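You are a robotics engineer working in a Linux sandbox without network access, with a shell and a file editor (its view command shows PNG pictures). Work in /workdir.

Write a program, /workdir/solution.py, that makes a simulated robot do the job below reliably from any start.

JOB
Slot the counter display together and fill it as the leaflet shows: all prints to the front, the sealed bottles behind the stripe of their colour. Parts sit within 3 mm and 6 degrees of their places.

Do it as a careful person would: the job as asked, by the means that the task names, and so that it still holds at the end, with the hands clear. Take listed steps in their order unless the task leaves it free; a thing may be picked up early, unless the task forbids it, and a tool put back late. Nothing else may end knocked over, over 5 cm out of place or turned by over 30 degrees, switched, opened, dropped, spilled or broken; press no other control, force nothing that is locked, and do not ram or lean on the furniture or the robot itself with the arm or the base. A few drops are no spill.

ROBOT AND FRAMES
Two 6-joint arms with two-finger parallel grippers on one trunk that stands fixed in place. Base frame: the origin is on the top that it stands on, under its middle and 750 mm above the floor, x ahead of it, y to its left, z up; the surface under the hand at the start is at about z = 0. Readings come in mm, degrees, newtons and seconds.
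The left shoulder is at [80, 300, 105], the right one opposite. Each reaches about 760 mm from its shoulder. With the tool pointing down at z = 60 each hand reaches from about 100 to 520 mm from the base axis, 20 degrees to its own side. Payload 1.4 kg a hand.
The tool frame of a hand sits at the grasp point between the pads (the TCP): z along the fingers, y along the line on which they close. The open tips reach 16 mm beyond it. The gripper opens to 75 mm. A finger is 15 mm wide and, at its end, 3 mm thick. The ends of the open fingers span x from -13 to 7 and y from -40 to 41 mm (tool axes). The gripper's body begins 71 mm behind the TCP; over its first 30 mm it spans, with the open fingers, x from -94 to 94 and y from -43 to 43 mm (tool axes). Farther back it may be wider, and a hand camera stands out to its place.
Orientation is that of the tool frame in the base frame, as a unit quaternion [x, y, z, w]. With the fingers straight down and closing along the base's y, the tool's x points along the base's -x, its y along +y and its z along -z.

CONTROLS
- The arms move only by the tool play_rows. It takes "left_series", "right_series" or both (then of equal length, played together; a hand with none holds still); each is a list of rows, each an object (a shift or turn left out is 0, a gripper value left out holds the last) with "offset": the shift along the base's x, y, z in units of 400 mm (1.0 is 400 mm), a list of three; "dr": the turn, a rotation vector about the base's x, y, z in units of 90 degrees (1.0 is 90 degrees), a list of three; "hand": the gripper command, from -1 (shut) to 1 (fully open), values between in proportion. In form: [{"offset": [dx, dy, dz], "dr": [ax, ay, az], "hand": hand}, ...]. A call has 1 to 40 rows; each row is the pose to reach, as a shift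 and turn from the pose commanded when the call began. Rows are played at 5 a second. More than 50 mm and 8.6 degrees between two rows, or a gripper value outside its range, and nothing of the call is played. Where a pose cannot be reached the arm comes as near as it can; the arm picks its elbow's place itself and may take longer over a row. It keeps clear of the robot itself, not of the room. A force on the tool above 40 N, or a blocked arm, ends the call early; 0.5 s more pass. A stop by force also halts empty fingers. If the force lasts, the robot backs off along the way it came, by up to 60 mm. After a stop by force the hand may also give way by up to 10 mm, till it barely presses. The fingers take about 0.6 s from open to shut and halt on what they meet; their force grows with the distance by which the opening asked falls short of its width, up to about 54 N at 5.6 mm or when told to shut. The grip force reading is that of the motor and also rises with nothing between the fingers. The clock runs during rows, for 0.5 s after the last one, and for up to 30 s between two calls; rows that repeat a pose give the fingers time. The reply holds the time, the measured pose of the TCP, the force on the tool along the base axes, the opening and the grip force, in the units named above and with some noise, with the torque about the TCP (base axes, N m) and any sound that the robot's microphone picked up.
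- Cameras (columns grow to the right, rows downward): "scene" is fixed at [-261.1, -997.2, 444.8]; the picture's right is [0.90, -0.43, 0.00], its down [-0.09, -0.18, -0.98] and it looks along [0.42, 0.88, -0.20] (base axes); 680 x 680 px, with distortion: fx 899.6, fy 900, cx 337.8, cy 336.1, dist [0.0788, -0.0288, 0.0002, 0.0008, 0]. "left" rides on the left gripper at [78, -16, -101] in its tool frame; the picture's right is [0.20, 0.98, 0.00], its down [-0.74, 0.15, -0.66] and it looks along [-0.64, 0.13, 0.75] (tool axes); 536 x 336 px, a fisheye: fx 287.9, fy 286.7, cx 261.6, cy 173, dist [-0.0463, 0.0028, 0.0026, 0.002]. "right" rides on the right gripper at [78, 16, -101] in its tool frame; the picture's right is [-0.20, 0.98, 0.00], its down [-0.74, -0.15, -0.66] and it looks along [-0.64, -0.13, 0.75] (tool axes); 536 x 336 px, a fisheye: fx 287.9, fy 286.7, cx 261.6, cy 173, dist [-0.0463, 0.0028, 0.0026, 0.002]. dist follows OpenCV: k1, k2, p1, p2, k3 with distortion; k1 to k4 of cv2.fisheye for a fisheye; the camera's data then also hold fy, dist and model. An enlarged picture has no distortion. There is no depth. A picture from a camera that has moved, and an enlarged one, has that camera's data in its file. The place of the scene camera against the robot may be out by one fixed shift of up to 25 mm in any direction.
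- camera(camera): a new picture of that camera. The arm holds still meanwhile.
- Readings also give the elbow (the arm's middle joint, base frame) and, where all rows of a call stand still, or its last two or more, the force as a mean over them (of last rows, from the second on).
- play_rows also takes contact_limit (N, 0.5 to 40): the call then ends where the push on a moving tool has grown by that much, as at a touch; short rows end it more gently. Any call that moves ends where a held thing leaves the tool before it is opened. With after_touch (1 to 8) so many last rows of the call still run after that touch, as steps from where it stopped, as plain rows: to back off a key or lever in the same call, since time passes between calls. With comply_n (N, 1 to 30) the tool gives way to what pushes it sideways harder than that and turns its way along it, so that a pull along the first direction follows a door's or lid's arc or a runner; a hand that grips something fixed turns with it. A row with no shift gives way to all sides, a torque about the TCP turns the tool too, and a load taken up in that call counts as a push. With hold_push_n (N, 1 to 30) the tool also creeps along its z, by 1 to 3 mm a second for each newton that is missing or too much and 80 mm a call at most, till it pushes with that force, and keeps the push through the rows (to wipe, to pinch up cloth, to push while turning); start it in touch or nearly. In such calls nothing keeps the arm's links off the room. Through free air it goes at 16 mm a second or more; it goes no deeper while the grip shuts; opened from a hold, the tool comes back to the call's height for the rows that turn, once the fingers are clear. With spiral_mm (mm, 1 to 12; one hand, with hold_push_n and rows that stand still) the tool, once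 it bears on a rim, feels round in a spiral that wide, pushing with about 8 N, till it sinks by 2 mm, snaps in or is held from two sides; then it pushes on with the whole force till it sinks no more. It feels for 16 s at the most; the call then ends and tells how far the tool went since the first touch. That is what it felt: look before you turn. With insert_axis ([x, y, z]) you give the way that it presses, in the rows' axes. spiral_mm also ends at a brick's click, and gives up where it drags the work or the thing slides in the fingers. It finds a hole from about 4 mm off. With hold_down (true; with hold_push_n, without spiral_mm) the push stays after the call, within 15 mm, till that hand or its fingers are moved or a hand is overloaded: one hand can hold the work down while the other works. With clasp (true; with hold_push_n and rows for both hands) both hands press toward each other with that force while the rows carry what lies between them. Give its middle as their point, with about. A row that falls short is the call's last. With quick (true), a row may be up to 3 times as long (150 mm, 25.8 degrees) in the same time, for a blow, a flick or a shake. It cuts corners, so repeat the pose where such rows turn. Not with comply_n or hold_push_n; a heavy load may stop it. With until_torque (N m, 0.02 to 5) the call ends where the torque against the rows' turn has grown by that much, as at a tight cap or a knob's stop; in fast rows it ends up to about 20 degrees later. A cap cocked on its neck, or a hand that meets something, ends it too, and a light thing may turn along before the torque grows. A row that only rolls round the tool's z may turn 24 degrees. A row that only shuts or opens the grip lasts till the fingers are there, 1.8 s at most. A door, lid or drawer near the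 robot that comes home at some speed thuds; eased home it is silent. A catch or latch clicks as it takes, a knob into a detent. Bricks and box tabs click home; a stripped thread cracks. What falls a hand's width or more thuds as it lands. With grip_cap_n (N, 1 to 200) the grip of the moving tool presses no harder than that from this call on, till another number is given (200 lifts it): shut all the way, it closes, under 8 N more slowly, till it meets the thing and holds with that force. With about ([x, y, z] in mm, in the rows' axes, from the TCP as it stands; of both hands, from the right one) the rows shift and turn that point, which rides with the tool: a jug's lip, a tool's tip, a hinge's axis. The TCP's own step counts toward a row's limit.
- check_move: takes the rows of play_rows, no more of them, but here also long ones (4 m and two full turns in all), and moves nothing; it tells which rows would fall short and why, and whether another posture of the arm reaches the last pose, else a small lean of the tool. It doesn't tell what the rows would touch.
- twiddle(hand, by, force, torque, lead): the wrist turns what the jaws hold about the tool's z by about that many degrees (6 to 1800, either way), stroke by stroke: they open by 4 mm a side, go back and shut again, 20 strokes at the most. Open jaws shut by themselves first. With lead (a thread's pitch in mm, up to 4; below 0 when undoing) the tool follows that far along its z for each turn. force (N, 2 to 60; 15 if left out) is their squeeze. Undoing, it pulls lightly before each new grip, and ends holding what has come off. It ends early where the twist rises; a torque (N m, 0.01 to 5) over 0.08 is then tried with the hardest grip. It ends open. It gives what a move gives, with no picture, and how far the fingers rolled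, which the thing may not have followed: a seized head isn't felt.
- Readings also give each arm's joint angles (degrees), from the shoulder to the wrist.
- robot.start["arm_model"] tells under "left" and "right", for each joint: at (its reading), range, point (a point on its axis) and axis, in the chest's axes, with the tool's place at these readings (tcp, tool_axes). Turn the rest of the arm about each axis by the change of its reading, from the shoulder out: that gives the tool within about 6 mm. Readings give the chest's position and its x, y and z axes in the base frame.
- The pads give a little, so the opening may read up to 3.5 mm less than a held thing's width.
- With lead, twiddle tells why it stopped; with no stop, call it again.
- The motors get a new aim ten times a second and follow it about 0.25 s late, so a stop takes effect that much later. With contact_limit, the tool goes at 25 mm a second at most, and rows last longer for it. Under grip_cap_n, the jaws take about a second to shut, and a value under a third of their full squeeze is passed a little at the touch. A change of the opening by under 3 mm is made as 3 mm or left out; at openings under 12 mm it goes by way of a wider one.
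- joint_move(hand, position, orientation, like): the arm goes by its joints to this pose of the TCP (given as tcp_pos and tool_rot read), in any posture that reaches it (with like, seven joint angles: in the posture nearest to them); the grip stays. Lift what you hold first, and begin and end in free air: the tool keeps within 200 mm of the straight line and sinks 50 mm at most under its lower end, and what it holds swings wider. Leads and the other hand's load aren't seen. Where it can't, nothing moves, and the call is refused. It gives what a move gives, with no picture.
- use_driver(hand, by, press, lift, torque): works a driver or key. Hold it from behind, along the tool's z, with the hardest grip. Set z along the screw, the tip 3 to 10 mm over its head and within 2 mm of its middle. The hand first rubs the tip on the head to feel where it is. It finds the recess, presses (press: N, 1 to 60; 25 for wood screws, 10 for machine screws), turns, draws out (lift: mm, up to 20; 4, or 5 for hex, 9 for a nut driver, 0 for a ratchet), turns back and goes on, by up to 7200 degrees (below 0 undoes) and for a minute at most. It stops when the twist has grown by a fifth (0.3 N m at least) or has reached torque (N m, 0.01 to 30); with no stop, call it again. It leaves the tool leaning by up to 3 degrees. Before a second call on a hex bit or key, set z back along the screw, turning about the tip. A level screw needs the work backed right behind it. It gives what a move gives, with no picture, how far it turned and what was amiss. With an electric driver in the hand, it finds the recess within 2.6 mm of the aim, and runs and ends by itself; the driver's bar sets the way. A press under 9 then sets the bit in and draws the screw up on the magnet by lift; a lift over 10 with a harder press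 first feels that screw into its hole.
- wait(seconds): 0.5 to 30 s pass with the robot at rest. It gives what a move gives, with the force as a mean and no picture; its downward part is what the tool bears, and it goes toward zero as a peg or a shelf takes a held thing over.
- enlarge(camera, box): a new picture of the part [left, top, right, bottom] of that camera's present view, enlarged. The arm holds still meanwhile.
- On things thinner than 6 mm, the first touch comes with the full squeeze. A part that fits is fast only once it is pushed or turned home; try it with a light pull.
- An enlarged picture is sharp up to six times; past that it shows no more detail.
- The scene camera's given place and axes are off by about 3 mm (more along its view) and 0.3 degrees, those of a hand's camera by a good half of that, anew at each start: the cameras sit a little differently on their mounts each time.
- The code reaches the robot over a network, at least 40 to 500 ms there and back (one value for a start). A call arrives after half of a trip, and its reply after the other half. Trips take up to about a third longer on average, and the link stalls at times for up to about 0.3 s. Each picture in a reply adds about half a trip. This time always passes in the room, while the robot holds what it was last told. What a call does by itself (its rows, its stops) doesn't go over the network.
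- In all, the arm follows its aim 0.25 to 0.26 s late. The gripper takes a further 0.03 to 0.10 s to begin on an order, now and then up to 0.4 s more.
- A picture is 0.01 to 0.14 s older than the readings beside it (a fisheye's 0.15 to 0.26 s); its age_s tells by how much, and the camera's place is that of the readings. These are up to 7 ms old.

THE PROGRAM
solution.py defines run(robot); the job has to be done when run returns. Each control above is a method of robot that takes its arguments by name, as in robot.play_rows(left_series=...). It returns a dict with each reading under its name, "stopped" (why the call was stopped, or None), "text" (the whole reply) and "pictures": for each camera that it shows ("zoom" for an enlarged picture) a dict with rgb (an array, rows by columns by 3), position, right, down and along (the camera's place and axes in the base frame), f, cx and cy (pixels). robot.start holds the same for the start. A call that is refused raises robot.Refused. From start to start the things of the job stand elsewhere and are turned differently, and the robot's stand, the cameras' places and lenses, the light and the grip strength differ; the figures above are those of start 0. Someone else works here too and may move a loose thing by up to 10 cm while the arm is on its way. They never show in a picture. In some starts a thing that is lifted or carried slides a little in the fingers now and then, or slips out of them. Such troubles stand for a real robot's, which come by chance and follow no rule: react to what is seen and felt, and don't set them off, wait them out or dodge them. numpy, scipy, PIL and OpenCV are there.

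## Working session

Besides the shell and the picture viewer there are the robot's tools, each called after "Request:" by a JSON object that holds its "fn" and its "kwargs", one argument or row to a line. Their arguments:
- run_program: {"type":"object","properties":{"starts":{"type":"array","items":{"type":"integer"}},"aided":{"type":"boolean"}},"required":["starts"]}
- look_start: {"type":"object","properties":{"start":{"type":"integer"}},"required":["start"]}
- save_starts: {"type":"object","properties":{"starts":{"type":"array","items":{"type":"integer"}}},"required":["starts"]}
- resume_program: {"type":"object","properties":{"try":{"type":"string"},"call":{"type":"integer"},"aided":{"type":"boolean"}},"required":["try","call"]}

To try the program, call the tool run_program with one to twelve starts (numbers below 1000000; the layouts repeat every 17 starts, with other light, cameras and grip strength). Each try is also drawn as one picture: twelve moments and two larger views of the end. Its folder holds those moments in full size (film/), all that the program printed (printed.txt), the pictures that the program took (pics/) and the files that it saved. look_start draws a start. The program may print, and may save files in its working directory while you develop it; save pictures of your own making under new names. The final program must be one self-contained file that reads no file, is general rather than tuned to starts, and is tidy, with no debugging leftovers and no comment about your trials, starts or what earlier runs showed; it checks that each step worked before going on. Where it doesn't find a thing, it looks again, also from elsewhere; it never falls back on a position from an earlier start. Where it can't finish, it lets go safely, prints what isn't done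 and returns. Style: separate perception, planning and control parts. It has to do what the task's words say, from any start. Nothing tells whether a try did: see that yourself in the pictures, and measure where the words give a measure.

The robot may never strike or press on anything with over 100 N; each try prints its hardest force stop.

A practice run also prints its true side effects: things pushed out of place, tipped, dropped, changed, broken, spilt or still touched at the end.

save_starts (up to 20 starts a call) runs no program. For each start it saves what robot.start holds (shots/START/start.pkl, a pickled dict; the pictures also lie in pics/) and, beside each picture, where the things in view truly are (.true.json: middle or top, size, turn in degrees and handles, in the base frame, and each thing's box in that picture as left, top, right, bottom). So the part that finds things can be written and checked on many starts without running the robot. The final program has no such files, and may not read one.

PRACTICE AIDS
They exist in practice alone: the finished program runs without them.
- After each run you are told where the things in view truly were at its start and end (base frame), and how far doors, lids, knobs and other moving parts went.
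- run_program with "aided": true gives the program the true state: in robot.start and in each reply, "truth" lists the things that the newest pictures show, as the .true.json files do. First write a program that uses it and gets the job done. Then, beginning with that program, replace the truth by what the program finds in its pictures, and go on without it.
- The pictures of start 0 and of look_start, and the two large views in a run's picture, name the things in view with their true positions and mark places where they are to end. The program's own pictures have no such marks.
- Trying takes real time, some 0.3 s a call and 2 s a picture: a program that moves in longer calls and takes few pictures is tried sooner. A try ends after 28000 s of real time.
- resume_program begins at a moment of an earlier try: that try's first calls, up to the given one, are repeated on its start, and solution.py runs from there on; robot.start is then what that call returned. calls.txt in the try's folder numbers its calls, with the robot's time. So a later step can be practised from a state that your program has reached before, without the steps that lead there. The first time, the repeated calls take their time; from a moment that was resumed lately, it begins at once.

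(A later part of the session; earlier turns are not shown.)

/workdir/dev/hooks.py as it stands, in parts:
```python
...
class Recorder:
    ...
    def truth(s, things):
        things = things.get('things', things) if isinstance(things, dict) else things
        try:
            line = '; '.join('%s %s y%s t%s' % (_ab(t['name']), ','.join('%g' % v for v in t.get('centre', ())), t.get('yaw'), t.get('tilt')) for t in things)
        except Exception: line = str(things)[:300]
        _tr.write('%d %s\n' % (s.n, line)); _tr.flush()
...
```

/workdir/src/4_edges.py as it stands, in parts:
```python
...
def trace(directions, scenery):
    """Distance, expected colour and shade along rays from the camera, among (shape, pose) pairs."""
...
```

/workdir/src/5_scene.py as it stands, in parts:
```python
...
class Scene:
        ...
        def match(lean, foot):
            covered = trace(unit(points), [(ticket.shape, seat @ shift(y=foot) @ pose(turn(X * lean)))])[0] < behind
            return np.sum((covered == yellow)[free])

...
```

```bash
cd /workdir; cat src/5_scene.py; cat dev/lib.py
```

```text
FINE, COARSE = (1.2, 0.7, 0.4, 0.25, 0.2), (3.0, 2.2, 1.5, 1.0, 0.7, 0.4, 0.25, 0.2)
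IN_RACK, STANDING, FALLEN = (2, 0.3, 0.1, 1.5, 0.1, 0.3), (5, 5, 2, 0.5, 0.5, 1), (2, 5, 5, 6, 2, 1)
LET_GO, ROUGHLY = (1.5, 0.7, 1.5, 2, 1.5, 0.7), (20, 20, 20, 5, 5, 5)
WORK_AREA = (170, 460), (-80, 420), (-28, -14, 0, 14, 28)

# The play of a held part about the grip, its play if it has slid, and how much better a slide has to agree.
Hold = namedtuple("Hold", "play slid margin")
BOARD_HOLD = Hold((0.7, 0.25, 0.7, 0.3, 0.4, 0.3), (1, 0.25, 4, 0.3, 3, 0.3), 0.06)
FIRST_HOLD = Hold((0.7, 0.5, 0.7, 0.6, 0.4, 0.6), (1, 0.5, 4, 0.6, 3, 0.6), 0.06)
SIGN_HOLD = Hold((1.5, 1.5, 4, 0.3, 0.5, 0.5), (6, 3, 6, 0.5, 3, 1), 0.1)
BOTTLE_HOLD = Hold((3, 1.5, 3, 1, 1.5, 1), (3, 1.5, 6, 2, 6, 2), 0.06)

# The slides that are tried: each a turn about the grip and a drop.
SHORT_SLIDES = (0, 0), (0, 3), (0, 6), (0, -3), (4, 2), (-4, 2)
LONG_SLIDES = [(angle, drop) for angle in (0, -7, 7) for drop in (0, 10)]
BOTTLE_SLIDES = [(angle, drop) for angle in (0, -7, 7) for drop in (0, 8, 16, 24)]


def slid(offset, slides):
    """The offsets in the hand to which a part comes by these slides."""
    return [pose(turn(Y * angle)) @ offset @ shift(z=-drop) for angle, drop in slides]


def over_display(point):
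    """Whether a point, given from the base, lies over it."""
    return np.abs(point[:2]).max() < 95


def carry_along(part, was, now):
    """Moves a part on its carrier so that it stands against the pose now as it did against the pose was."""
    part.offset = inverse(part.carrier.pose) @ now @ inverse(was) @ part.pose


class Scene:
    """The things of the job, each where it was last seen."""

    def __init__(self, hands):
        self.base, self.rack, self.boards = Thing("base", base_shape()), Thing("rack", rack_shape()), kit()
        self.bottles, self.hands = [], hands
        self.white, self.stripes = np.array(WHITE, float), {}
        for board in self.boards.values():
            board.put(self.rack, board.in_rack, IN_RACK)

    def parts(self):
        return list(self.boards.values()) + self.bottles

    def on(self, carrier):
        """A thing and the parts that it carries."""
        return [carrier] + [part for part in self.parts() if part.carrier is carrier]

    def frame(self, but=None):
        """The base and the boards on it."""
        return [thing for thing in self.on(self.base) if not isinstance(thing, Bottle) and thing is not but]

    def update(self, view, things, reaches=FINE):
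        """Fits the things to a picture. Returns how well they agree with it."""
        others = [thing for thing in self.hands + [self.base, self.rack] + self.parts() if thing not in things]
        for thing in things:
            if thing.carrier is None:
                thing.home = thing.offset
        return fit(view, things, others, reaches)

    def best_of(self, view, things, guesses, play, reaches=FINE):
        """Fits the things from each guess of the first one's offset. Keeps the best fit and returns its agreement."""
        first, before, fits = things[0], [thing.offset for thing in things], []
        for guess in guesses:
            for thing, offset in zip(things, before):
                thing.offset = offset
            first.put(first.carrier, guess, play)
            fits.append((self.update(view, things, reaches), [thing.offset for thing in things]))
        agreement, offsets = max(fits, key=lambda pair: pair[0])
        for thing, offset in zip(things, offsets):
            thing.offset = offset
        first.home = first.offset
        return agreement

    def refit(self, view, things, reaches=FINE):
        """Fits the base or the rack with parts on it; where they agree badly, from beside its place too."""
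        start = things[0].offset
        agreement = self.update(view, things, reaches)
        if agreement < 0.6:
            guesses = [things[0].offset] + [start @ shift(*3 * axis) for axis in (X, -X, Y, -Y)]
            agreement = self.best_of(view, things, guesses, ON_TABLE, reaches)
        return agreement

    def follow(self, view, part, hold, start, trials, reaches):
        """Fits a held part to a picture from its offset start, and tries whether it has slid in the fingers.

        A trial, with its guesses and reaches, is made where the agreement is under its limit. Returns the agreement.
        """
        agreement = self.best_of(view, [part], [start], hold.play, reaches)
        offset = part.offset
        for limit, guesses, reaches in trials:
            if agreement < limit:
                better = self.best_of(view, [part], guesses, hold.slid, reaches)
                if better > max(agreement + hold.margin, 0.4) and self.over_floor(part):
                    agreement, start, offset = better, part.offset, part.offset
        part.home, part.offset = start, offset
        return agreement

    def over_floor(self, part):
        """Whether a part is clear of what is under it: its seat, or beside the display the table."""
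        foot = apply(inverse(self.base.pose) @ part.pose, part.foot)
        return foot[:, 2].min() > part.seat[2, 3] * over_display(foot.mean(axis=0)) - 4

    def follow_bottle(self, view, bottle, reaches):
        """Fits a held bottle to a picture. Returns by how much it has slid down in the fingers."""
        trials = (0.8, [bottle.offset], COARSE), (0.4, slid(bottle.taken, BOTTLE_SLIDES), COARSE)
        self.follow(view, bottle, BOTTLE_HOLD, bottle.offset, trials, reaches)
        self.note_print(view, bottle)
        return (inverse(bottle.offset) @ bottle.taken)[2, 3]

    def note_held(self, view, part, close):
        """Fits the display and a held part to a picture. Returns how well the display agrees."""
        hand, base_was, by_other = part.carrier, self.base.pose, part.carrier is not self.hands[0]
        reaches = FINE if close and not by_other else COARSE
        agreement = self.refit(view, self.frame(), reaches)
        if by_other:
            carry_along(part, base_was, self.base.pose)
            trials = (0.8, [part.offset], COARSE), (0.25, slid(part.offset, LONG_SLIDES), COARSE)
            self.follow(view, part, SIGN_HOLD, part.offset, trials, reaches)
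        elif isinstance(part, Bottle):
            self.follow_bottle(view, part, reaches)
        else:
            start, taken = hand.flatten(part.home), hand.flatten(part.taken)
            trials = (0.85, slid(taken, SHORT_SLIDES) + [start], FINE), (0.25, slid(start, LONG_SLIDES), COARSE)
            hold = FIRST_HOLD if len(hand.planes) < 3 else BOARD_HOLD
            if self.follow(view, part, hold, start, trials * close, reaches) > 0.6 and close:
                hand.note_plane(part.offset)
        return agreement

    def find_sign(self, view):
        """Finds the sign in the other hand, which is known only roughly against the one that looks."""
        sign = self.boards["sign"]
        guesses = [sign.offset @ shift(*by * axis) for axis in (X, Y, Z) for by in (-5, 5)]
        self.best_of(view, [sign], guesses, (8, 8, 8, 2, 2, 2), COARSE)

    def find(self, view, root, near=False):
        """Searches a picture for the base or the rack: all over, or near its place. Returns whether it was found."""
        before = root.offset
        area = (*(before[:2, 3:] + (-48, 48)), yaw_of(before) + np.array([-6, 6])) if near else WORK_AREA
        guess, score = search(view, self.on(root), [view.hand], *area)
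        guesses = [guess] * int(score > 0.3) + [before] * near
        found = bool(guesses) and self.best_of(view, self.on(root), guesses, ROUGHLY, COARSE) > 0.4
        root.put(None, root.offset if found else before, ON_TABLE)
        return found

    def sight(self, view, root, roughly):
        """The pose of the base or the rack before the camera, if the picture shows it near its place."""
        before = root.offset
        found = not roughly and self.best_of(view, self.on(root), [before], ON_TABLE) > 0.5
        if not found:
            root.offset = before
            found = self.find(view, root, near=True)
        seen = inverse(view.pose) @ root.pose
        root.put(None, before, ON_TABLE)
        return seen if found else None

    def note_stripes(self, view):
        """Reads which kind of bottle belongs behind each stripe of the front board. Returns whether that was plain."""
        placed = inverse(view.pose) @ self.boards["front board"].pose
        spots = np.mgrid[-39.4:40:39.4, -14:15:4, -2:-1, 12:46:4]
        points = np.stack([spots[0] + spots[1], spots[2], spots[3]], -1).reshape(3, -1, 3)
        seen = np.median(hues(view.sample(view.project(apply(placed, points))) * 150 / self.white), axis=1)
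        bands = hues([band for band, _ in BOTTLE_COLOURS.values()])
        kinds = [list(BOTTLE_COLOURS)[k] for k in np.argmax(unit(seen) @ unit(bands).T, axis=1)]
        self.stripes = dict(zip(kinds, (PITCH, 0, -PITCH)))
        return len(set(kinds)) == 3 and np.linalg.norm(seen, axis=1).min() > 0.15

    def note_lean(self, view, ticket):
        """Finds and returns by how much the ticket leans to the front: its outline has to cover what is yellow."""
        eye = inverse(view.pose)
        seat = eye @ self.base.pose @ ticket.seat
        points = apply(seat, np.mgrid[-26:26:2.0, -9:9:0.15, ticket.height:ticket.height + 1].reshape(3, -1).T)
        points = points[view.shows(points)]
        behind = trace(unit(points), [(thing.shape, eye @ thing.pose) for thing in self.hands + [self.base]])[0]
        free = np.isfinite(behind) & (behind > np.linalg.norm(points, axis=1))
        yellow = hues(view.sample(view.project(points)[None])[0] * 150 / self.white)[:, 1] > 0.35

        def match(lean, foot):
            covered = trace(unit(points), [(ticket.shape, seat @ shift(y=foot) @ pose(turn(X * lean)))])[0] < behind
            return np.sum((covered == yellow)[free])

        _, lean, foot = max((match(lean, foot), lean, foot) for lean in np.arange(-12, 12.1, 0.5)
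                            for foot in 0.05 * lean + np.array([-0.4, 0, 0.4]))
        ticket.offset = ticket.seat @ shift(y=foot) @ pose(turn(X * lean))
        return lean

    def note_white(self, view):
        """Takes the colour of white things in this light from the base's tiles."""
        tiles = [(x, y, TILE_TOP) for x in (-30, -15, 15, 30) for y in (-PITCH, 0, PITCH)]
        pixels = view.project(apply(inverse(view.pose) @ self.base.pose, tiles))
        self.white = np.median(view.sample(pixels[None])[0], axis=0)

    def loose_spots(self, views, attitudes, xs, ys):
        """The spots outside the display where bottles seem to be."""
        spots = spot_bottles(views, self.white, attitudes, xs, ys)
        return [spot for spot in spots if not over_display(apply(inverse(self.base.pose), spot.place))]

    def note_bottles(self, views):
        """Replaces the loose bottles with those that the pictures show. Once none stands, fallen ones too."""
        self.bottles[:] = [bottle for bottle in self.bottles if bottle.carrier is not None]
        x, y = self.base.pose[:2, 3]
        area = (x - 180, x + 280), (y - 30, y + 400)
        spots = self.loose_spots(views, [shift(z=3)], *area)
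        if not any(spot.score > 0.3 for spot in spots):
            spots += [spot for spot in self.loose_spots(views, LYING, *area) if spot.score > 0.25]
        for spot in sorted(spots, key=lambda spot: -spot.score):
            if spot.score > 0.18 and sum(bottle.kind == spot.kind for bottle in self.bottles) < len(ROWS):
                self.bottles.append(Bottle(spot.kind))
                self.bottles[-1].put(None, shift(*spot.place) @ spot.attitude, STANDING)

    def loose_bottles(self):
        """The loose bottles, each given the next seat behind its stripe: in the seats' order, but fallen ones last."""
        loose = [bottle for bottle in self.bottles if bottle.carrier is None]
        for bottle in loose:
            row = sum(other.kind == bottle.kind and other.carrier is self.base for other in self.bottles)
            bottle.seat = flat_pose(ROWS[row], self.stripes[bottle.kind], 0, TILE_TOP)
        return sorted(loose, key=lambda bottle: (bottle.lies, -bottle.seat[0, 3], bottle.seat[1, 3]))

    def sight_bottle(self, view, bottle):
        """Finds a loose bottle near its place. Returns how well it agrees with the picture."""
        x, y, _ = bottle.waist
        attitudes, turns, play = [flat_pose(0, 0, yaw_of(bottle.pose), 3)], [0], STANDING
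        if bottle.lies:
            attitudes, turns, play = LYING, range(-9, 10, 3), FALLEN
        for spot in self.loose_spots([view], attitudes, (x - 20, x + 20), (y - 20, y + 20)):
            if spot.kind == bottle.kind:
                guesses = [flat_pose(*spot.place[:2], by) @ spot.attitude for by in turns]
                return self.best_of(view, [bottle], guesses, play, COARSE)
        return 0.0

    def note_print(self, view, bottle):
        """Turns a bottle about its axis as its print shows. Returns whether the print could be read."""
        others = [thing for thing in self.hands + self.parts() if thing is not bottle]
        by, doubt = read_print(view, bottle, others)
        read = doubt < (0.35 if bottle.carrier is not None and abs(by) > 8 else 0.65)     # a held one hardly turns
        if read:
            bottle.home, bottle.offset = bottle.home @ flat_pose(0, 0, by), bottle.offset @ flat_pose(0, 0, by)
        return read
import glob,os,sys,json,pickle
def load_src(g, upto='9'):
    for f in sorted(glob.glob('/workdir/src/*.py')):
        if os.path.basename(f)[0]<=upto: exec(compile(open(f).read(),f,'exec'),g)
load_src(globals())
sys.path.append('/workdir'); from mont import mont
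np.set_printoptions(precision=2,suppress=True,linewidth=200)
def rundir(r): return sorted(glob.glob(f'/workdir/runs/{r}'))[-1]
def log_of(r): return pickle.load(open(rundir(r)+'/log.pkl','rb'))
_PM={}
def pic_of(r,n,log=None):
    if r not in _PM:
        fs=[f for f in sorted(glob.glob(rundir(r)+'/pics/*.png'),key=lambda f:int(os.path.basename(f).split('_')[0])) if not os.path.basename(f).startswith('000')]
        ns=[e[1] for e in log_of(r) if e[0] in('camera','enlarge')]
        _PM[r]=dict(zip(ns,fs[-len(ns):]))
    f=_PM[r][n]; d=json.load(open(f[:-4]+'.json')); d['rgb']=cv2.imread(f)[...,::-1].copy(); return d
def bright(v,sc=1):
    im=np.clip(255*(v.rgb[...,::-1]/255)**.7,0,255).astype(np.uint8)
    return cv2.resize(im,None,fx=sc,fy=sc,interpolation=cv2.INTER_CUBIC)
def dots(im,px,col,sc=1,r=4):
    for a,c in zip(px,col if isinstance(col,list) else [col]*len(px)):
        if np.all(np.abs(a)<5000): cv2.circle(im,tuple(((a+.5)*sc*4-2).astype(int)),r,c,-1,cv2.LINE_AA,2)
_S={}
def shape_of(s):
    if not _S:
        _S.update({k:b.shape for k,b in kit().items()}); _S['base']=base_shape(); _S['rack']=rack_shape()
    if s['name']=='gripper': return gripper_shape(s['opening'])
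    if s['name'] not in _S: _S[s['name']]=Bottle(s['name'].split()[0]).shape
    return _S[s['name']]
def rebuild(states,others):
    T={}
    for s in states:
        t=Thing(s['name'],shape_of(s)); t.home,t.offset,t.play=s['home'],s['offset'],s['play']; T[s['name']+str(len(T))]=(t,s)
    for t,s in T.values():
        if s['carrier']:
            c=[u for u,q in T.values() if q['name']==s['carrier']]
            if c: t.carrier=c[0]
            else: t.carrier=Thing(s['carrier'],None); t.carrier.offset=s['pose']@inverse(s['offset'])
    O=[]
    for s in others:
        t=Thing(s['name'],shape_of(s)); t.offset=s['pose']; O.append(t)
    return [t for t,s in T.values()],O
def overlay(v,things,others,sc=1):
    im=bright(v,sc); eye=inverse(v.pose); P={t:eye@t.pose for t in things+others}; scn=[(t.shape,P[t]) for t in things+others]
    for t in things:
        e=Edges(v,t.shape,P[t],scn,max(2,np.radians(.25)*v.focal[0])); er=e.errors(eye@t.pose); w=max(0.8,np.radians(.1)*v.focal[0])
        dots(im,v.project(apply(eye@t.pose,e.points)),[(0,255,0) if abs(a)<w and b>0 else (0,0,255) for a,b in zip(er,e.weights)],sc,int(3+sc))
    return im
def fit_at(r,n,which='after',log=None):
    e=[e for e in (log or log_of(r)) if e[0]=='fit' and e[1]==n]; e=e[-1] if which=='after' else e[0]
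    v=View(pic_of(r,n)); v.pose=e[2]['camera']; return (v,*rebuild(e[2][which],e[2]['others']),e)
def plot(curves,xl,yl,title='',size=260,grid=.5):
    im=np.full((size,size,3),255,np.uint8); f=lambda x,y:np.c_[(np.array(x)-xl[0])/(xl[1]-xl[0])*size,(yl[1]-np.array(y))/(yl[1]-yl[0])*size].round().astype(np.int32)
    for g in np.arange(-100,100)*grid:
        for p in (f([g,g],yl),f(xl,[g,g])): cv2.polylines(im,[p],False,(150,)*3 if g==0 else (225,)*3)
    for (x,y),c in zip(curves,[(200,0,0),(0,0,200),(0,140,0),(0,140,200),(160,0,160),(0,0,0)]*9):
        p=f(x,y); cv2.polylines(im,[p],False,c,1,cv2.LINE_AA)
        for a in p: cv2.circle(im,tuple(a),2,c,-1)
    cv2.putText(im,title,(5,15),0,.5,(0,0,0)); cv2.rectangle(im,(0,0),(size-1,size-1),(0,0,0)); return im
if __name__=='__main__':
    r=sys.argv[1]; sc=float(sys.argv[2]); L=log_of(r); ims=[]
    for n in sys.argv[3:]:
        v,T,O,e=fit_at(r,int(n),log=L); im=overlay(v,T,O,sc); cv2.putText(im,n,(5,18),0,.6,(0,255,255),2); ims.append(im)
    mont('/workdir/v/a.png',ims,min(len(ims),max(1,int(1700//ims[0].shape[1]))),ims[0].shape[1])
```

```bash
cd /workdir; cat src/2_things.py src/4_edges.py
```

```text
# ======================================================================================
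# The things of the job
# ======================================================================================

TABLE, WALL, GRIPPER = (60, 38, 20), (150, 155, 160), (35, 35, 38)
WHITE, PLATE = (190, 195, 190), (40, 45, 52)
KRAFT, TEAL, RACK, RAIL = (135, 110, 75), (20, 85, 90), (115, 85, 62), (75, 55, 38)
YELLOW, GREEN, PINK, PAPER = (170, 145, 20), (35, 115, 70), (140, 70, 115), (170, 172, 175)
LIQUID = (123, 113, 65)
BOTTLE_COLOURS = {"lemon": ((145, 121, 35), (116, 106, 77)),      # the label's bands, and the sprayer
                  "mint": ((66, 138, 95), (81, 115, 104)),
                  "rose": ((128, 72, 100), (112, 84, 104))}
PRINTS = {"lemon": "06711110864443056433457036322363085333840",    # the word's ink, 0 to 9, every 3 degrees
          "mint": "00000039443445802830853335701149211000000",
          "rose": "00001852247304632236402643453067333310000"}

FLOOR, TILE_TOP, POST_TOP = 12.0, 20.0, 52.0     # heights on the display's base
PITCH = 45.0                                     # from one bottle's cell to the next
ROWS, CELLS = (22.1, -22.5), 6                   # where the back and the front row stand, and how many bottles in all
RACK_FLOOR = 8.0
ON_TABLE = (4, 4, 4, 1, 1, 1)
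BOTTLE_HEIGHT, WAIST, LABEL_RADIUS = 120.5, 70.0, 19.35


class Thing:
    """A rigid thing that is carried by another, by a hand, or (carrier None) by the room.

    home is where it is expected on its carrier, play how far it may be from there (three shifts and three
    turns along its own axes), offset where it was last seen, and taken where it lay in the hand at the grip.
    """

    def __init__(self, name, shape):
        self.name, self.shape, self.taken = name, shape, None
        self.put(None, np.eye(4), ON_TABLE)

    def put(self, carrier, home, play):
        self.carrier, self.home, self.offset, self.play = carrier, home, home, np.array(play, float)

    @property
    def pose(self):
        return self.offset if self.carrier is None else self.carrier.pose @ self.offset

    def stiffness(self):
        """The matrix that turns a small move of the thing into shares of its play. If held, it turns about the grip."""
        pivot = inverse(self.home)[:3, 3] * isinstance(self.carrier, Gripper)
        return carried_motion(shift(*pivot)) / self.play[:, None]


class Gripper(Thing):
    """A hand, in the tool's frame. The boards that are seen in it show where the plane between its pads truly lies."""

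    def __init__(self):
        super().__init__("gripper", None)
        self.planes = []

    @property
    def pads(self):
        """The pose of that plane in the tool's frame."""
        return small_pose(np.median(self.planes, axis=0)) if self.planes else np.eye(4)

    def note_plane(self, held):
        normal = held[:3, 1]
        self.planes.append((0, held[:3, 3] @ normal, 0, np.degrees(normal[2]), 0, -np.degrees(normal[0])))

    def flatten(self, held):
        """The nearest pose, in the tool's frame, at which a board lies flat between the pads."""
        held = inverse(self.pads) @ held
        squared = turn(np.degrees(np.cross(held[:3, 1], Y * np.sign(held[1, 1])))) @ held[:3, :3]
        return self.pads @ pose(squared, held[:3, 3] * (1, 0, 1))


class Board(Thing):
    """A board of the kit. Its x runs along it, its y through it and its z up from the middle of its foot."""

    squeeze = 200

    def __init__(self, name, solids, slot, seat, sag=0.0):
        super().__init__(name, Shape(solids, 2.0, 6))
        self.shape.by_tint = name != "sign"
        self.length, self.thickness, self.height = np.ptp(self.shape.corners, axis=0)
        self.foot = np.array([-X, X]) * self.length / 2
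        self.in_rack = pose(turn(Y * sag) @ turn(Z * -90), (slot_x(slot), 0, RACK_FLOOR))
        self.seat = flat_pose(*seat, FLOOR)


class Round(Shape):
    """A bottle's shape about its z, with the rings and flanks at which its colour changes."""

    def __init__(self, band, cap):
        def drum(profile, colour):
            angles = np.radians(np.arange(0, 360, 36))
            return Solid([(r * np.cos(a), r * np.sin(a), z) for r, z in profile for a in angles], colour)

        def tint(colour):
            return np.subtract(colour, np.mean(colour))

        super().__init__([drum(((21, 0), (21, 62)), LIQUID), drum(((21, 62), (12, 74)), LIQUID),
                          drum(((12.5, 74), (11, BOTTLE_HEIGHT)), cap)], 50.0)
        to_liquid = tint(LIQUID) - tint(band)
        self.rings = [(LABEL_RADIUS, 21.9, (3, 65), -to_liquid, 0.4), (LABEL_RADIUS, 25.05, (3, 65), -tint(band), 1),
                      (LABEL_RADIUS, 43.9, (3, 65), tint(band), 1), (LABEL_RADIUS, 53.3, (3, 65), to_liquid, 0.6),
                      (9.2, 75.7, (5, 65), tint(cap) - tint(LIQUID), 0.4), (6.55, 115.9, (95, 175), -tint(cap), 1)]
        self.flanks = [(LABEL_RADIUS, (45, 53), -tint(band), 0.6), (LABEL_RADIUS, (26, 43), -np.array(PAPER), 0.4),
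                       (10.7, (80, 92), -tint(cap), 0.5), (6.9, (102, 115), -tint(cap), 0.8)]


class Bottle(Thing):
    """A sealed bottle. Its z runs up from the middle of its foot, and its prints face along its x, both ways."""

    squeeze, thickness = 35, 19.5      # it is held by its clear cover

    def __init__(self, kind):
        super().__init__(kind + " bottle", Round(*BOTTLE_COLOURS[kind]))
        self.kind, self.seat = kind, None
        self.foot = np.array([-X, X]) * LABEL_RADIUS

    @property
    def lies(self):
        return self.pose[2, 2] < 0.7

    @property
    def waist(self):
        return apply(self.pose, WAIST * Z)


def lying(heading):
    """The pose, from the place under its waist, of a bottle that lies with its top toward a heading."""
    return flat_pose(0, 0, heading + 180, 22) @ pose(turn(-Y * 90)) @ shift(z=-WAIST)


def slot_x(slot):
    return -119.0 + 34.0 * slot


def base_shape():
    """The plate with its six tiles, its four corner posts and the ticket's holder."""
    solids = [box((-82, 62), (-85, 85), (0, FLOOR), PLATE, 2.0)]
    for x in (-PITCH / 2, PITCH / 2):
        for y in (-PITCH, 0, PITCH):
            solids.append(box((x - 20.55, x + 20.55), (y - 20.55, y + 20.55), (FLOOR, TILE_TOP), WHITE, 1.1))
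    pillars = (((37.45, 43.1), (60, 65.6)), ((42.4, 53.5), (64.85, 76.05)),
               ((37.45, 42.4), (70.45, 76.05)), ((47.95, 53.5), (60, 64.85)))
    for a in (-1, 1):
        for b in (-1, 1):
            solids += [box(a * np.array(xs), b * np.array(ys), (FLOOR, POST_TOP), WHITE, 1.0) for xs, ys in pillars]
        solids.append(box((-71 + 1.4 * a, -71 + 7.6 * a), (-31, 31), (FLOOR, TILE_TOP), WHITE, 1.0))
        solids.append(box((-74, -68), (26 * a, 32 * a), (FLOOR, TILE_TOP), WHITE, 1.0))
    return Shape(solids, 2.5)


def rack_shape():
    """The plate with a pair of rails for each board."""
    solids = [box((-135.3, 135.3), (-72.1, 72.1), (0, RACK_FLOOR), RACK, 1.3)]
    for slot, thickness in enumerate((2, 3, 3, 3, 4, 4, 4, 4)):
        for a in (-1, 1):
            xs = slot_x(slot) + a * (thickness / 2 + np.array([0.3, 6.6]))
            solids.append(box(xs, (-34.8, 34.8), (RACK_FLOOR, 19.5 if slot < 4 else 26), RAIL, 1.3))
    return Shape(solids, 4.0)


def kit():
    """The boards by their names, each with its slot in the rack and its seat (x, y, yaw) on the base."""
    def sheet(outline, thickness, colour):
        return Solid([(x, y, z) for x, z in outline for y in (-thickness / 2, thickness / 2)], colour)

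    def plain(xs, zs, thickness, colour):
        return sheet([(x, z) for x in xs for z in zs], thickness, colour)

    def label(xs, zs, colour):
        return box(xs, (-2.05, -1.9), zs, colour)

    side = [sheet([(-42, 0), (42, 0), (42, 85), (-42, 52.3)], 4, TEAL)]
    short = [plain((-43, 43), (25, 50), 3, KRAFT)] + [plain((1.9 * a, 43 * a), (0, 25), 3, KRAFT) for a in (-1, 1)]
    long = [plain((-65.5, 65.5), (0, 25), 3, KRAFT),
            sheet([(a * x, z) for a in (-1, 1) for x, z in ((20.6, 25), (20.6, 47.6), (18.2, 50))], 3, KRAFT)]
    for a in (-1, 1):
        wing = ((24.4, 25), (24.4, 47.6), (26.8, 50), (65.5, 50), (65.5, 25))
        long.append(sheet([(a * x, z) for x, z in wing], 3, KRAFT))
    stripes = (-59.1, YELLOW), (-19.7, GREEN), (19.7, PINK)
    front = [plain((-64.5, 64.5), (0, 52), 4, TEAL)] + [label((x, x + 39.4), (8.6, 48.7), ink) for x, ink in stripes]
    sign = [plain((-64.5, 64.5), (0, 185), 4, TEAL),
            label((-58.7, 58.7), (141.3, 182.3), PAPER), label((-58.7, 58.7), (132, 141.3), YELLOW)]
    boards = [Board("left side board", side, 5, (0, 68, 0)),
              Board("right side board", side, 6, (0, -68, 0)),
              Board("long divider", long, 3, (0, 0, -90)),
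              Board("left short divider", short, 2, (0, PITCH / 2, 0), -3),
              Board("right short divider", short, 1, (0, -PITCH / 2, 0), -3),
              Board("front board", front, 4, (-45.5, 0, -90)),
              Board("sign", sign, 7, (45.5, 0, -90), 2),
              Board("price ticket", [plain((-25, 25), (0, 32), 2, YELLOW)], 0, (-71, 0, -90), 2)]
    return {board.name: board for board in boards}


def gripper_shape(opening, margin=2.5):
    """Fingers and body in the tool's frame, a little larger than they are."""
    solids = [box((-94, 32), (-45, 45), (-101, -66), GRIPPER)]
    for a in (-1, 1):
        inner = max(opening / 2 - margin, 0)
        tip = [(x, a * y, 16 + margin) for x in (-8 - margin, 7.5 + margin) for y in (inner, opening / 2 + 3 + margin)]
        root = [(x, a * y, -68) for x in (-90, 14 + margin) for y in (inner, opening / 2 + 25 + margin)]
        solids.append(Solid(tip + root, GRIPPER))
    return Shape(solids, 8.0)


class Edges:
    """Edge points of a shape, paired with the places where a picture shows them."""

    def __init__(self, view, shape, placed, scenery, reach):
        """Looks within reach pixels of where the edges are expected, with the shape so placed before the camera."""
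        self.view = view
        expect = round_edges if isinstance(shape, Round) else sharp_edges
        points, tangents, outward, contrast, either_way, trust = expect(view, shape, placed, scenery)
        seen = apply(placed, points)
        pixels = view.project(seen)
        step = view.project(apply(placed, points + 0.2 * tangents)) - pixels
        length = np.linalg.norm(step, axis=1) / 0.2 * np.linalg.norm(seen, axis=1) / view.focal[0]
        normals = unit(step)[:, ::-1] * (-1, 1)
        normals *= np.sign(np.sum((view.project(apply(placed, points + 0.2 * outward)) - pixels) * normals, 1))[:, None]
        keep = length > 0.1

        self.points, self.normals = points[keep], normals[keep]
        self.trust = (trust * np.minimum(length, 1.0) ** 0.5)[keep]
        place, strength = view.find_steps(pixels[keep], self.normals, unit(contrast[keep]), either_way[keep], reach)
        self.pixels = pixels[keep] + place[:, None] * self.normals
        self.weights = self.trust * np.clip((strength - 2) / 8, 0, 1)

    def errors(self, placed):
        """How far, in pixels, each point misses its edge."""
        return np.sum((self.view.project(apply(placed, self.points)) - self.pixels) * self.normals, 1)

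    def equations(self, placed, scale):
        """Normal equations for a small move of the shape along its own axes; errors beyond scale count little."""
        errors = self.errors(placed)
        slope = np.column_stack([self.errors(placed @ shift(*axis * 0.01)) - errors for axis in (X, Y, Z)]) / 0.01
        slope = np.hstack([slope, np.radians(np.cross(self.points, slope))])
        weight = (self.weights / (1 + (errors / scale) ** 2) / (2 * scale)) ** 2
        return slope.T @ (slope * weight[:, None]), slope.T @ (weight * errors)

    def tally(self, placed, within):
        """How much of the expected edges the picture shows in their places, and how much was expected."""
        near = np.exp(-0.5 * (self.errors(placed) / within) ** 2)
        return np.sum(near * self.weights * self.trust), np.sum(self.trust ** 2)


def sharp_edges(view, shape, placed, scenery):
    """The edge points of flat-faced solids that should show.

    With each come its tangent, its outer side, the colour gained toward that side, whether the colour may as well
    be lost, and how far to trust it.
    """
    points, across, crease, faces_eye = shape.outline(inverse(placed)[:3, 3])
    index = np.flatnonzero(faces_eye & view.shows(apply(placed, points)))
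    seen = apply(placed, points[index])
    gap = (0.5 * shape.radii[index, None] + 0.5) * across[index] @ placed[:3, :3].T
    inside, outside = trace(unit(seen - gap), scenery), trace(unit(seen + gap), scenery)
    outside[1][np.isinf(outside[0]) & view.over_table(seen)] = WALL
    own = shape.planes[shape.owners[index]]
    keep = np.ones(len(index), bool)
    for side, (depth, _, _) in zip((-1, 1), (inside, outside)):
        met = apply(inverse(placed), unit(seen + side * gap) * np.minimum(depth, 1e4)[:, None])
        on_own = np.max(np.einsum("nfk,nk->nf", own[..., :3], met) + own[..., 3], axis=1) < 0.2
        keep &= (depth > np.linalg.norm(seen, axis=1) - 4) | on_own
    alike = np.abs(outside[1] - inside[1]).max(axis=1) < 1
    contrast = np.where(alike[:, None], inside[1], outside[1] * outside[2][:, None] - inside[1] * inside[2][:, None])
    tint = contrast - contrast.mean(axis=1, keepdims=True)
    contrast = np.where((shape.by_tint & ~alike & (np.linalg.norm(tint, axis=1) > 20))[:, None], tint, contrast)
    keep &= np.where(alike, crease[index] | (inside[2] != outside[2]), np.linalg.norm(contrast, axis=1) > 15)
    trust = np.where(alike, np.where((inside[2] != outside[2]) & (shape.radii[index] == 0), 0.7, 0.35), 1.0)
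    index = index[keep]
    return points[index], shape.tangents[index], across[index], contrast[keep], alike[keep], trust[keep]


def round_edges(view, shape, placed, scenery):
    """The same for a round thing: its rings and flanks."""
    eye = inverse(placed)[:3, 3]
    bearing, rows = np.arctan2(eye[1], eye[0]), []

    def add(radius, height, angle, flank, contrast, trust):
        out = np.array([np.cos(bearing + angle), np.sin(bearing + angle), 0])
        around = np.cross(Z, out)
        tangent, outward = (Z, out) if flank else (around, Z if abs(angle) < np.radians(80) else out)
        rows.append(np.r_[radius * out + height * Z, tangent, outward, contrast, trust])

    for radius, height, (first, last), contrast, trust in shape.rings:
        for angle in np.radians(np.linspace(first, last, round((last - first) * radius / 130))):
            for side in (-1, 1):
                add(radius, height, side * angle, False, contrast, trust)
    for radius, (low, high), contrast, trust in shape.flanks:
        for height in np.arange(low, high, 2.5):
            for side in (-1, 1):
                add(radius, height, side * np.arccos(min(radius / np.hypot(*eye[:2]), 1)), True, contrast, trust)
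    rows = np.array(rows)
    rows = rows[in_sight(view, apply(placed, rows[:, :3]), [item for item in scenery if item[1] is not placed])]
    return rows[:, 0:3], rows[:, 3:6], rows[:, 6:9], rows[:, 9:12], np.zeros(len(rows), bool), rows[:, 12]


def in_sight(view, points, scenery):
    """Which points lie in the picture with nothing in front of them."""
    return view.shows(points) & (trace(unit(points), scenery)[0] > np.linalg.norm(points, axis=1) - 4)


def trace(directions, scenery):
    """Distance, expected colour and shade along rays from the camera, among (shape, pose) pairs."""
    distance = np.full(len(directions), np.inf)
    colour, shade = np.tile(np.array(TABLE, float), (len(directions), 1)), np.ones(len(directions))
    for shape, placed in scenery:
        origin, rays = inverse(placed)[:3, 3], directions @ placed[:3, :3]
        near = np.flatnonzero(np.linalg.norm(np.cross(shape.middle - origin, rays), axis=1) < shape.extent)
        if len(near):
            reach, solid, normal = shape.cast(origin, rays[near])
            nearer = reach < distance[near]
            near = near[nearer]
            distance[near], colour[near] = reach[nearer], shape.colours[solid[nearer]]
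            shade[near] = np.where(normal[nearer, 2] > 0.5, 1.0, 0.7)
    return distance, colour, shade


def fit(view, things, others, reaches):
    """Moves the things, within their play, till their edges lie on the picture's; others only hide them.

    Reaches are in degrees of view. Returns the agreement: the share of their edges that the picture shows in place.
    """
    eye = inverse(view.pose)
    placed = {thing: eye @ thing.pose for thing in things}
    fixed = [(other.shape, eye @ other.pose) for other in others]
    index = {thing: slice(6 * k, 6 * k + 6) for k, thing in enumerate(things)}

    def frame(thing):
        if thing.carrier in placed:
            return placed[thing.carrier]
        return eye if thing.carrier is None else eye @ thing.carrier.pose

    for reach in reaches:
        reach = max(np.radians(reach) * view.focal[0], 2.0)
        scenery = fixed + [(thing.shape, placed[thing]) for thing in things]
        edges = {thing: Edges(view, thing.shape, placed[thing], scenery, reach) for thing in things}
        for _ in range(3):
            normal, right = np.zeros((6 * len(things),) * 2), np.zeros(6 * len(things))
            for thing in things:
                own = index[thing]
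                matrix, vector = edges[thing].equations(placed[thing], max(0.5, reach / 3.5))
                slope = np.zeros((6, len(right)))
                slope[:, own] = np.eye(6)
                if thing.carrier in placed:
                    slope[:, index[thing.carrier]] = -carried_motion(thing.home)
                stiffness = thing.stiffness()
                slope, stray = stiffness @ slope, stiffness @ six_of(inverse(frame(thing) @ thing.home) @ placed[thing])
                normal += slope.T @ slope
                right += slope.T @ stray
                normal[own, own] += matrix
                right[own] += vector
            step = -np.linalg.solve(normal, right)
            placed = {thing: placed[thing] @ small_pose(step[index[thing]]) for thing in things}
    for thing in things:
        thing.offset = inverse(frame(thing)) @ placed[thing]
    within = max(1.2, np.radians(0.15) * view.focal[0])
    good, expected = np.sum([edges[thing].tally(placed[thing], within) for thing in things], axis=0)
    return good / (expected + 3)


def search(view, things, others, xs, ys, yaws):
    """Finds where on the table the first thing, with those that it carries, looks most like the picture."""
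    eye, root = inverse(view.pose), things[0]
    parts = [(thing.shape, inverse(root.pose) @ thing.pose) for thing in things]
    hiding = [(other.shape, eye @ other.pose) for other in others]
    low, high = root.shape.corners.min(axis=0) - 12, root.shape.corners.max(axis=0) + 12
    spacing = np.sqrt(np.prod((high - low)[:2]) / 1400)
    ground = np.mgrid[low[0]:high[0]:spacing, low[1]:high[1]:spacing, 0:1].reshape(3, -1).T
    ground[:, :2] += np.random.default_rng(0).uniform(-0.5, 0.5, (len(ground), 2)) * spacing

    def best_near(x, y, yaw, span, step):
        placed = eye @ flat_pose(x, y, yaw)
        points = apply(placed, ground)
        rays = unit(points)
        depth, colour, shade = trace(rays, [(shape, placed @ offset) for shape, offset in parts])
        points = np.where(np.isfinite(depth)[:, None], rays * np.minimum(depth, 1e4)[:, None], points)
        shown = np.isinf(trace(rays, hiding)[0]) & view.shows(points)
        if shown.mean() < 0.3:
            return -1.0, x, y, yaw
        moves = np.mgrid[-span:span + 0.1:step, -span:span + 0.1:step, 0:1].reshape(3, -1).T
        found = np.sqrt(view.sample(view.project(points[shown] + (moves @ eye[:3, :3].T)[:, None])))
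        wanted = np.sqrt(colour * shade[:, None])[shown]
        found = unit((found - found.mean(axis=1, keepdims=True)).reshape(len(moves), -1))
        scores = found @ unit((wanted - wanted.mean(axis=0)).ravel()) * min(1.0, shown.mean() / 0.6) ** 0.5
        return (scores.max(), *(moves[scores.argmax(), :2] + (x, y)), yaw)

    coarse = sorted((best_near(x, y, yaw, 20, 8) for x in np.arange(xs[0] + 20, xs[1] + 20, 48)
                     for y in np.arange(ys[0] + 20, ys[1] + 20, 48) for yaw in yaws), reverse=True)
    score, x, y, yaw = max(best_near(x, y, yaw + more, 6, 2) for _, x, y, yaw in coarse[:4] for more in range(-6, 7, 2))
    return flat_pose(x, y, yaw), score
```

```bash
cd /workdir; OMP_NUM_THREADS=1 python3 dev/lib.py 030_start73 1 147 149 153 166; python3 -c "
import cv2; print(cv2.imread('v/a.png').shape)"; cat > dev/t72.py <<'E'
# true tilt of held boards just after lifting from the rack, all aided runs
import glob,re,sys,collections
for r in sorted(glob.glob('/workdir/runs/0[23]*_start*')):
    try: tr=open(r+'/trace.txt').read().split('\n'); T={int(l.split()[0]):l for l in open(r+'/truth.txt')}
    except Exception: continue
    if not T: continue
    step=None; out=[]
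    for l in tr:
        if l.startswith('STEP'): step=int(l.split()[1])
        m=re.match(r'  grip (\d+) l',l)
        if m and step in (2,3,4,5,6,7,15):
            n=int(m.group(1))+2
            if n in T:
                for x in T[n].split(' ',1)[1].strip().split('; '):
                    p=x.split()
                    if p[0] in('sd','ld','ssb','sfb','pt'):
                        z=float(p[1].split(',')[2])
                        if z>85: out.append('%s:%s'%(p[0],p[3][1:]))
    if out: print(r.split('/')[-1],' '.join(out))
E
python3 dev/t72.py | tail -70
```

```text
(1072, 1608, 3)
021_start11 ssb:0 ssb:1 ld:1 sd:0 sd:0 sfb:1
021_start2 ssb:1 ssb:0 ld:1 sd:0 sd:1 sfb:1
021_start3 ssb:1 ssb:1 ld:1 sd:1 sd:1 sfb:0
021_start4 ssb:1 ssb:1 ld:1 sd:0 sd:0 sfb:1
021_start5 ssb:1 ssb:1 ld:1 sd:0 sd:0 sfb:1
021_start6 ssb:1 ssb:0 ld:1 sd:1 sd:0 sfb:1
021_start7 ssb:1 ssb:1 ld:0 sd:0 sd:1 sd:1 sfb:0
021_start8 ssb:1 ssb:1 ld:1 sd:1 sd:1 sfb:0
021_start9 ssb:0 ssb:0 ld:1 sd:0 sd:4 sfb:0
022_start2 pt:1
024_start2 pt:0
025_start1 ssb:1 ssb:0 ld:0 sd:0 sd:1 sfb:1
025_start13 ssb:0 ssb:3 ld:0 sd:1 sd:0 sfb:0 pt:0
025_start14 ssb:2 ssb:5 ld:0 sd:0 sd:0 sfb:1 pt:0
025_start15 ssb:0 ssb:2 ld:0 sd:0 sd:0 sfb:1 pt:1
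025_start16 ssb:1 ssb:2 ld:1 sd:1 sd:0 sfb:0 pt:0
025_start17 ssb:1 ssb:3 ld:0 sd:0 sd:0 sfb:0 pt:0
025_start24 ssb:0 ssb:4 ld:0 sd:1 sd:0 sfb:0 pt:0
025_start25 ssb:1 ssb:1 ld:0 sd:0 sd:1 sfb:0 pt:1
025_start27 ssb:0 ssb:1 ld:0 sd:1 sd:1 sfb:1 pt:0
025_start28 ssb:0 ssb:1 ld:0 sd:0 sd:0 sfb:1 pt:0
025_start29 ssb:1 ssb:2 ld:1 sd:0 sd:1 sfb:1 pt:0
026_start34 ssb:2 ssb:4 ld:0 sd:0 sd:0 sfb:0 pt:0
026_start35 ssb:1 ssb:1 ld:1 sd:1 sd:1 sfb:1 pt:0
026_start36 ssb:1 ssb:1 ld:1 sd:0 sd:0 sfb:1 pt:1
026_start37 ssb:0 ssb:2 ld:1 sd:1 sd:0 sfb:1 pt:0
026_start38 ssb:0 ssb:1 ld:0 sd:1 sd:1 sfb:1 pt:1
026_start39 ssb:1 ssb:0 ld:1 sd:1 sd:1 sfb:0 pt:0
026_start40 ssb:1 ssb:1 ld:0 sd:0 sd:0 sfb:0 pt:0
026_start41 ssb:1 ssb:3 ld:0 sd:1 sd:0 sfb:1 pt:0
026_start42 ssb:0 ssb:1 ld:0 sd:0 sd:0 sfb:1 pt:0
026_start43 ssb:1 ssb:4 ld:0 sd:0 sd:0 sfb:1 pt:1
026_start44 ssb:0 ssb:1 ld:0 sd:0 sd:1 sfb:1 pt:0
026_start45 ssb:0 ssb:1 ld:1 sd:0 sd:0 sfb:0
028_start46 ssb:0 ssb:1 ld:0 sd:0 sd:0 sfb:1 pt:1
028_start47 ssb:1 ssb:3 ld:0 sd:0 sd:0 sfb:0 pt:1
028_start48 ssb:2 ssb:5 ld:0 sd:0 sd:0 sfb:1 pt:1
028_start49 ssb:0 ssb:1 ld:1 sd:0 sd:0 sfb:0 pt:0
028_start50 ssb:0 ssb:1 ld:0 sd:0 sd:0 sfb:1 pt:0
028_start51 ssb:1 ssb:4 ld:0 sd:1 sd:0 sfb:0 pt:0
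028_start52 ssb:1 ssb:1 ld:1 sd:0 sd:1 sfb:1
028_start53 ssb:1 ssb:1 ld:0 sd:0 sd:0 sfb:0 pt:0
028_start54 ssb:0 ssb:2 ld:0 sd:1 sd:1 sfb:1 pt:0
028_start56 ssb:1 ssb:1 ld:0 sd:1 sd:1 sfb:1
028_start57 ssb:0 ssb:1 ld:0 sd:0 sd:0 sfb:0 pt:0
028_start59 ssb:1 ssb:1 ld:0 sd:0 sd:0 sfb:0
029_start60 ssb:1 ssb:4 ld:0 sd:0 sd:0 sfb:0 pt:0
029_start61 ssb:1 ssb:1 ld:0 sd:0 sd:0 sfb:2 pt:0
029_start62 ssb:1 ssb:1 ld:0 sd:0 sd:1 sfb:1 pt:1
029_start63 ssb:0 ssb:2 ld:0 sd:0 sd:0 sfb:0 pt:1
029_start64 ssb:0 ssb:4 ld:0 sd:1 sd:1 sfb:1 pt:1
029_start65 ssb:2 ssb:5 ld:0 sd:0 sd:1 sfb:2 pt:1
029_start66 ssb:0 ssb:1 ld:0 sd:0 sd:0 sfb:0 pt:0
029_start67 ssb:1 ssb:2 ld:1 sd:1 sd:1 sfb:1
029_start68 ssb:2 ssb:4 ld:0 sd:1 sd:0 sfb:1 pt:1
029_start69 ssb:1 ssb:1 ld:0 sd:0 sd:1 sfb:1 pt:0
029_start70 ssb:1 ssb:1 ld:1 sd:0 sd:0 sfb:1 pt:0
029_start71 ssb:1 ssb:1 ld:0 sd:1 sd:1 sfb:0 pt:0
030_start67 ssb:1 ssb:2 ld:1 sd:1 sd:0 sfb:1 pt:0
030_start72 ssb:2 ssb:2 ld:1 sd:0 sd:1 sfb:1 pt:0
030_start73 ssb:1 ssb:1 ld:1 sd:9
030_start74 ssb:1 ssb:2 ld:1 sd:0 sd:1 sfb:0 pt:1
030_start75 ssb:0 ssb:4 ld:0 sd:0 sd:0 sfb:1 pt:0
030_start76 ssb:1 ssb:1 ld:0 sd:0 sd:0 sfb:1 pt:0
030_start77 ssb:1 ssb:3 ld:1 sd:0 sd:0 sfb:0 pt:0
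030_start78 ssb:1 ssb:1 ld:1 sd:0 sd:0 sfb:0 pt:0
030_start79 ssb:0 ssb:1 ld:0 sd:0 sd:0 sfb:0 pt:0
030_start80 ssb:0 ssb:2 ld:1 sd:1 sd:0 sfb:1 pt:0
030_start81 ssb:1 ssb:2 ld:0 sd:0 sd:0 sfb:1 pt:0
030_start82 ssb:2 ssb:6 ld:1 sd:1 sd:0 sfb:1 pt:1
```

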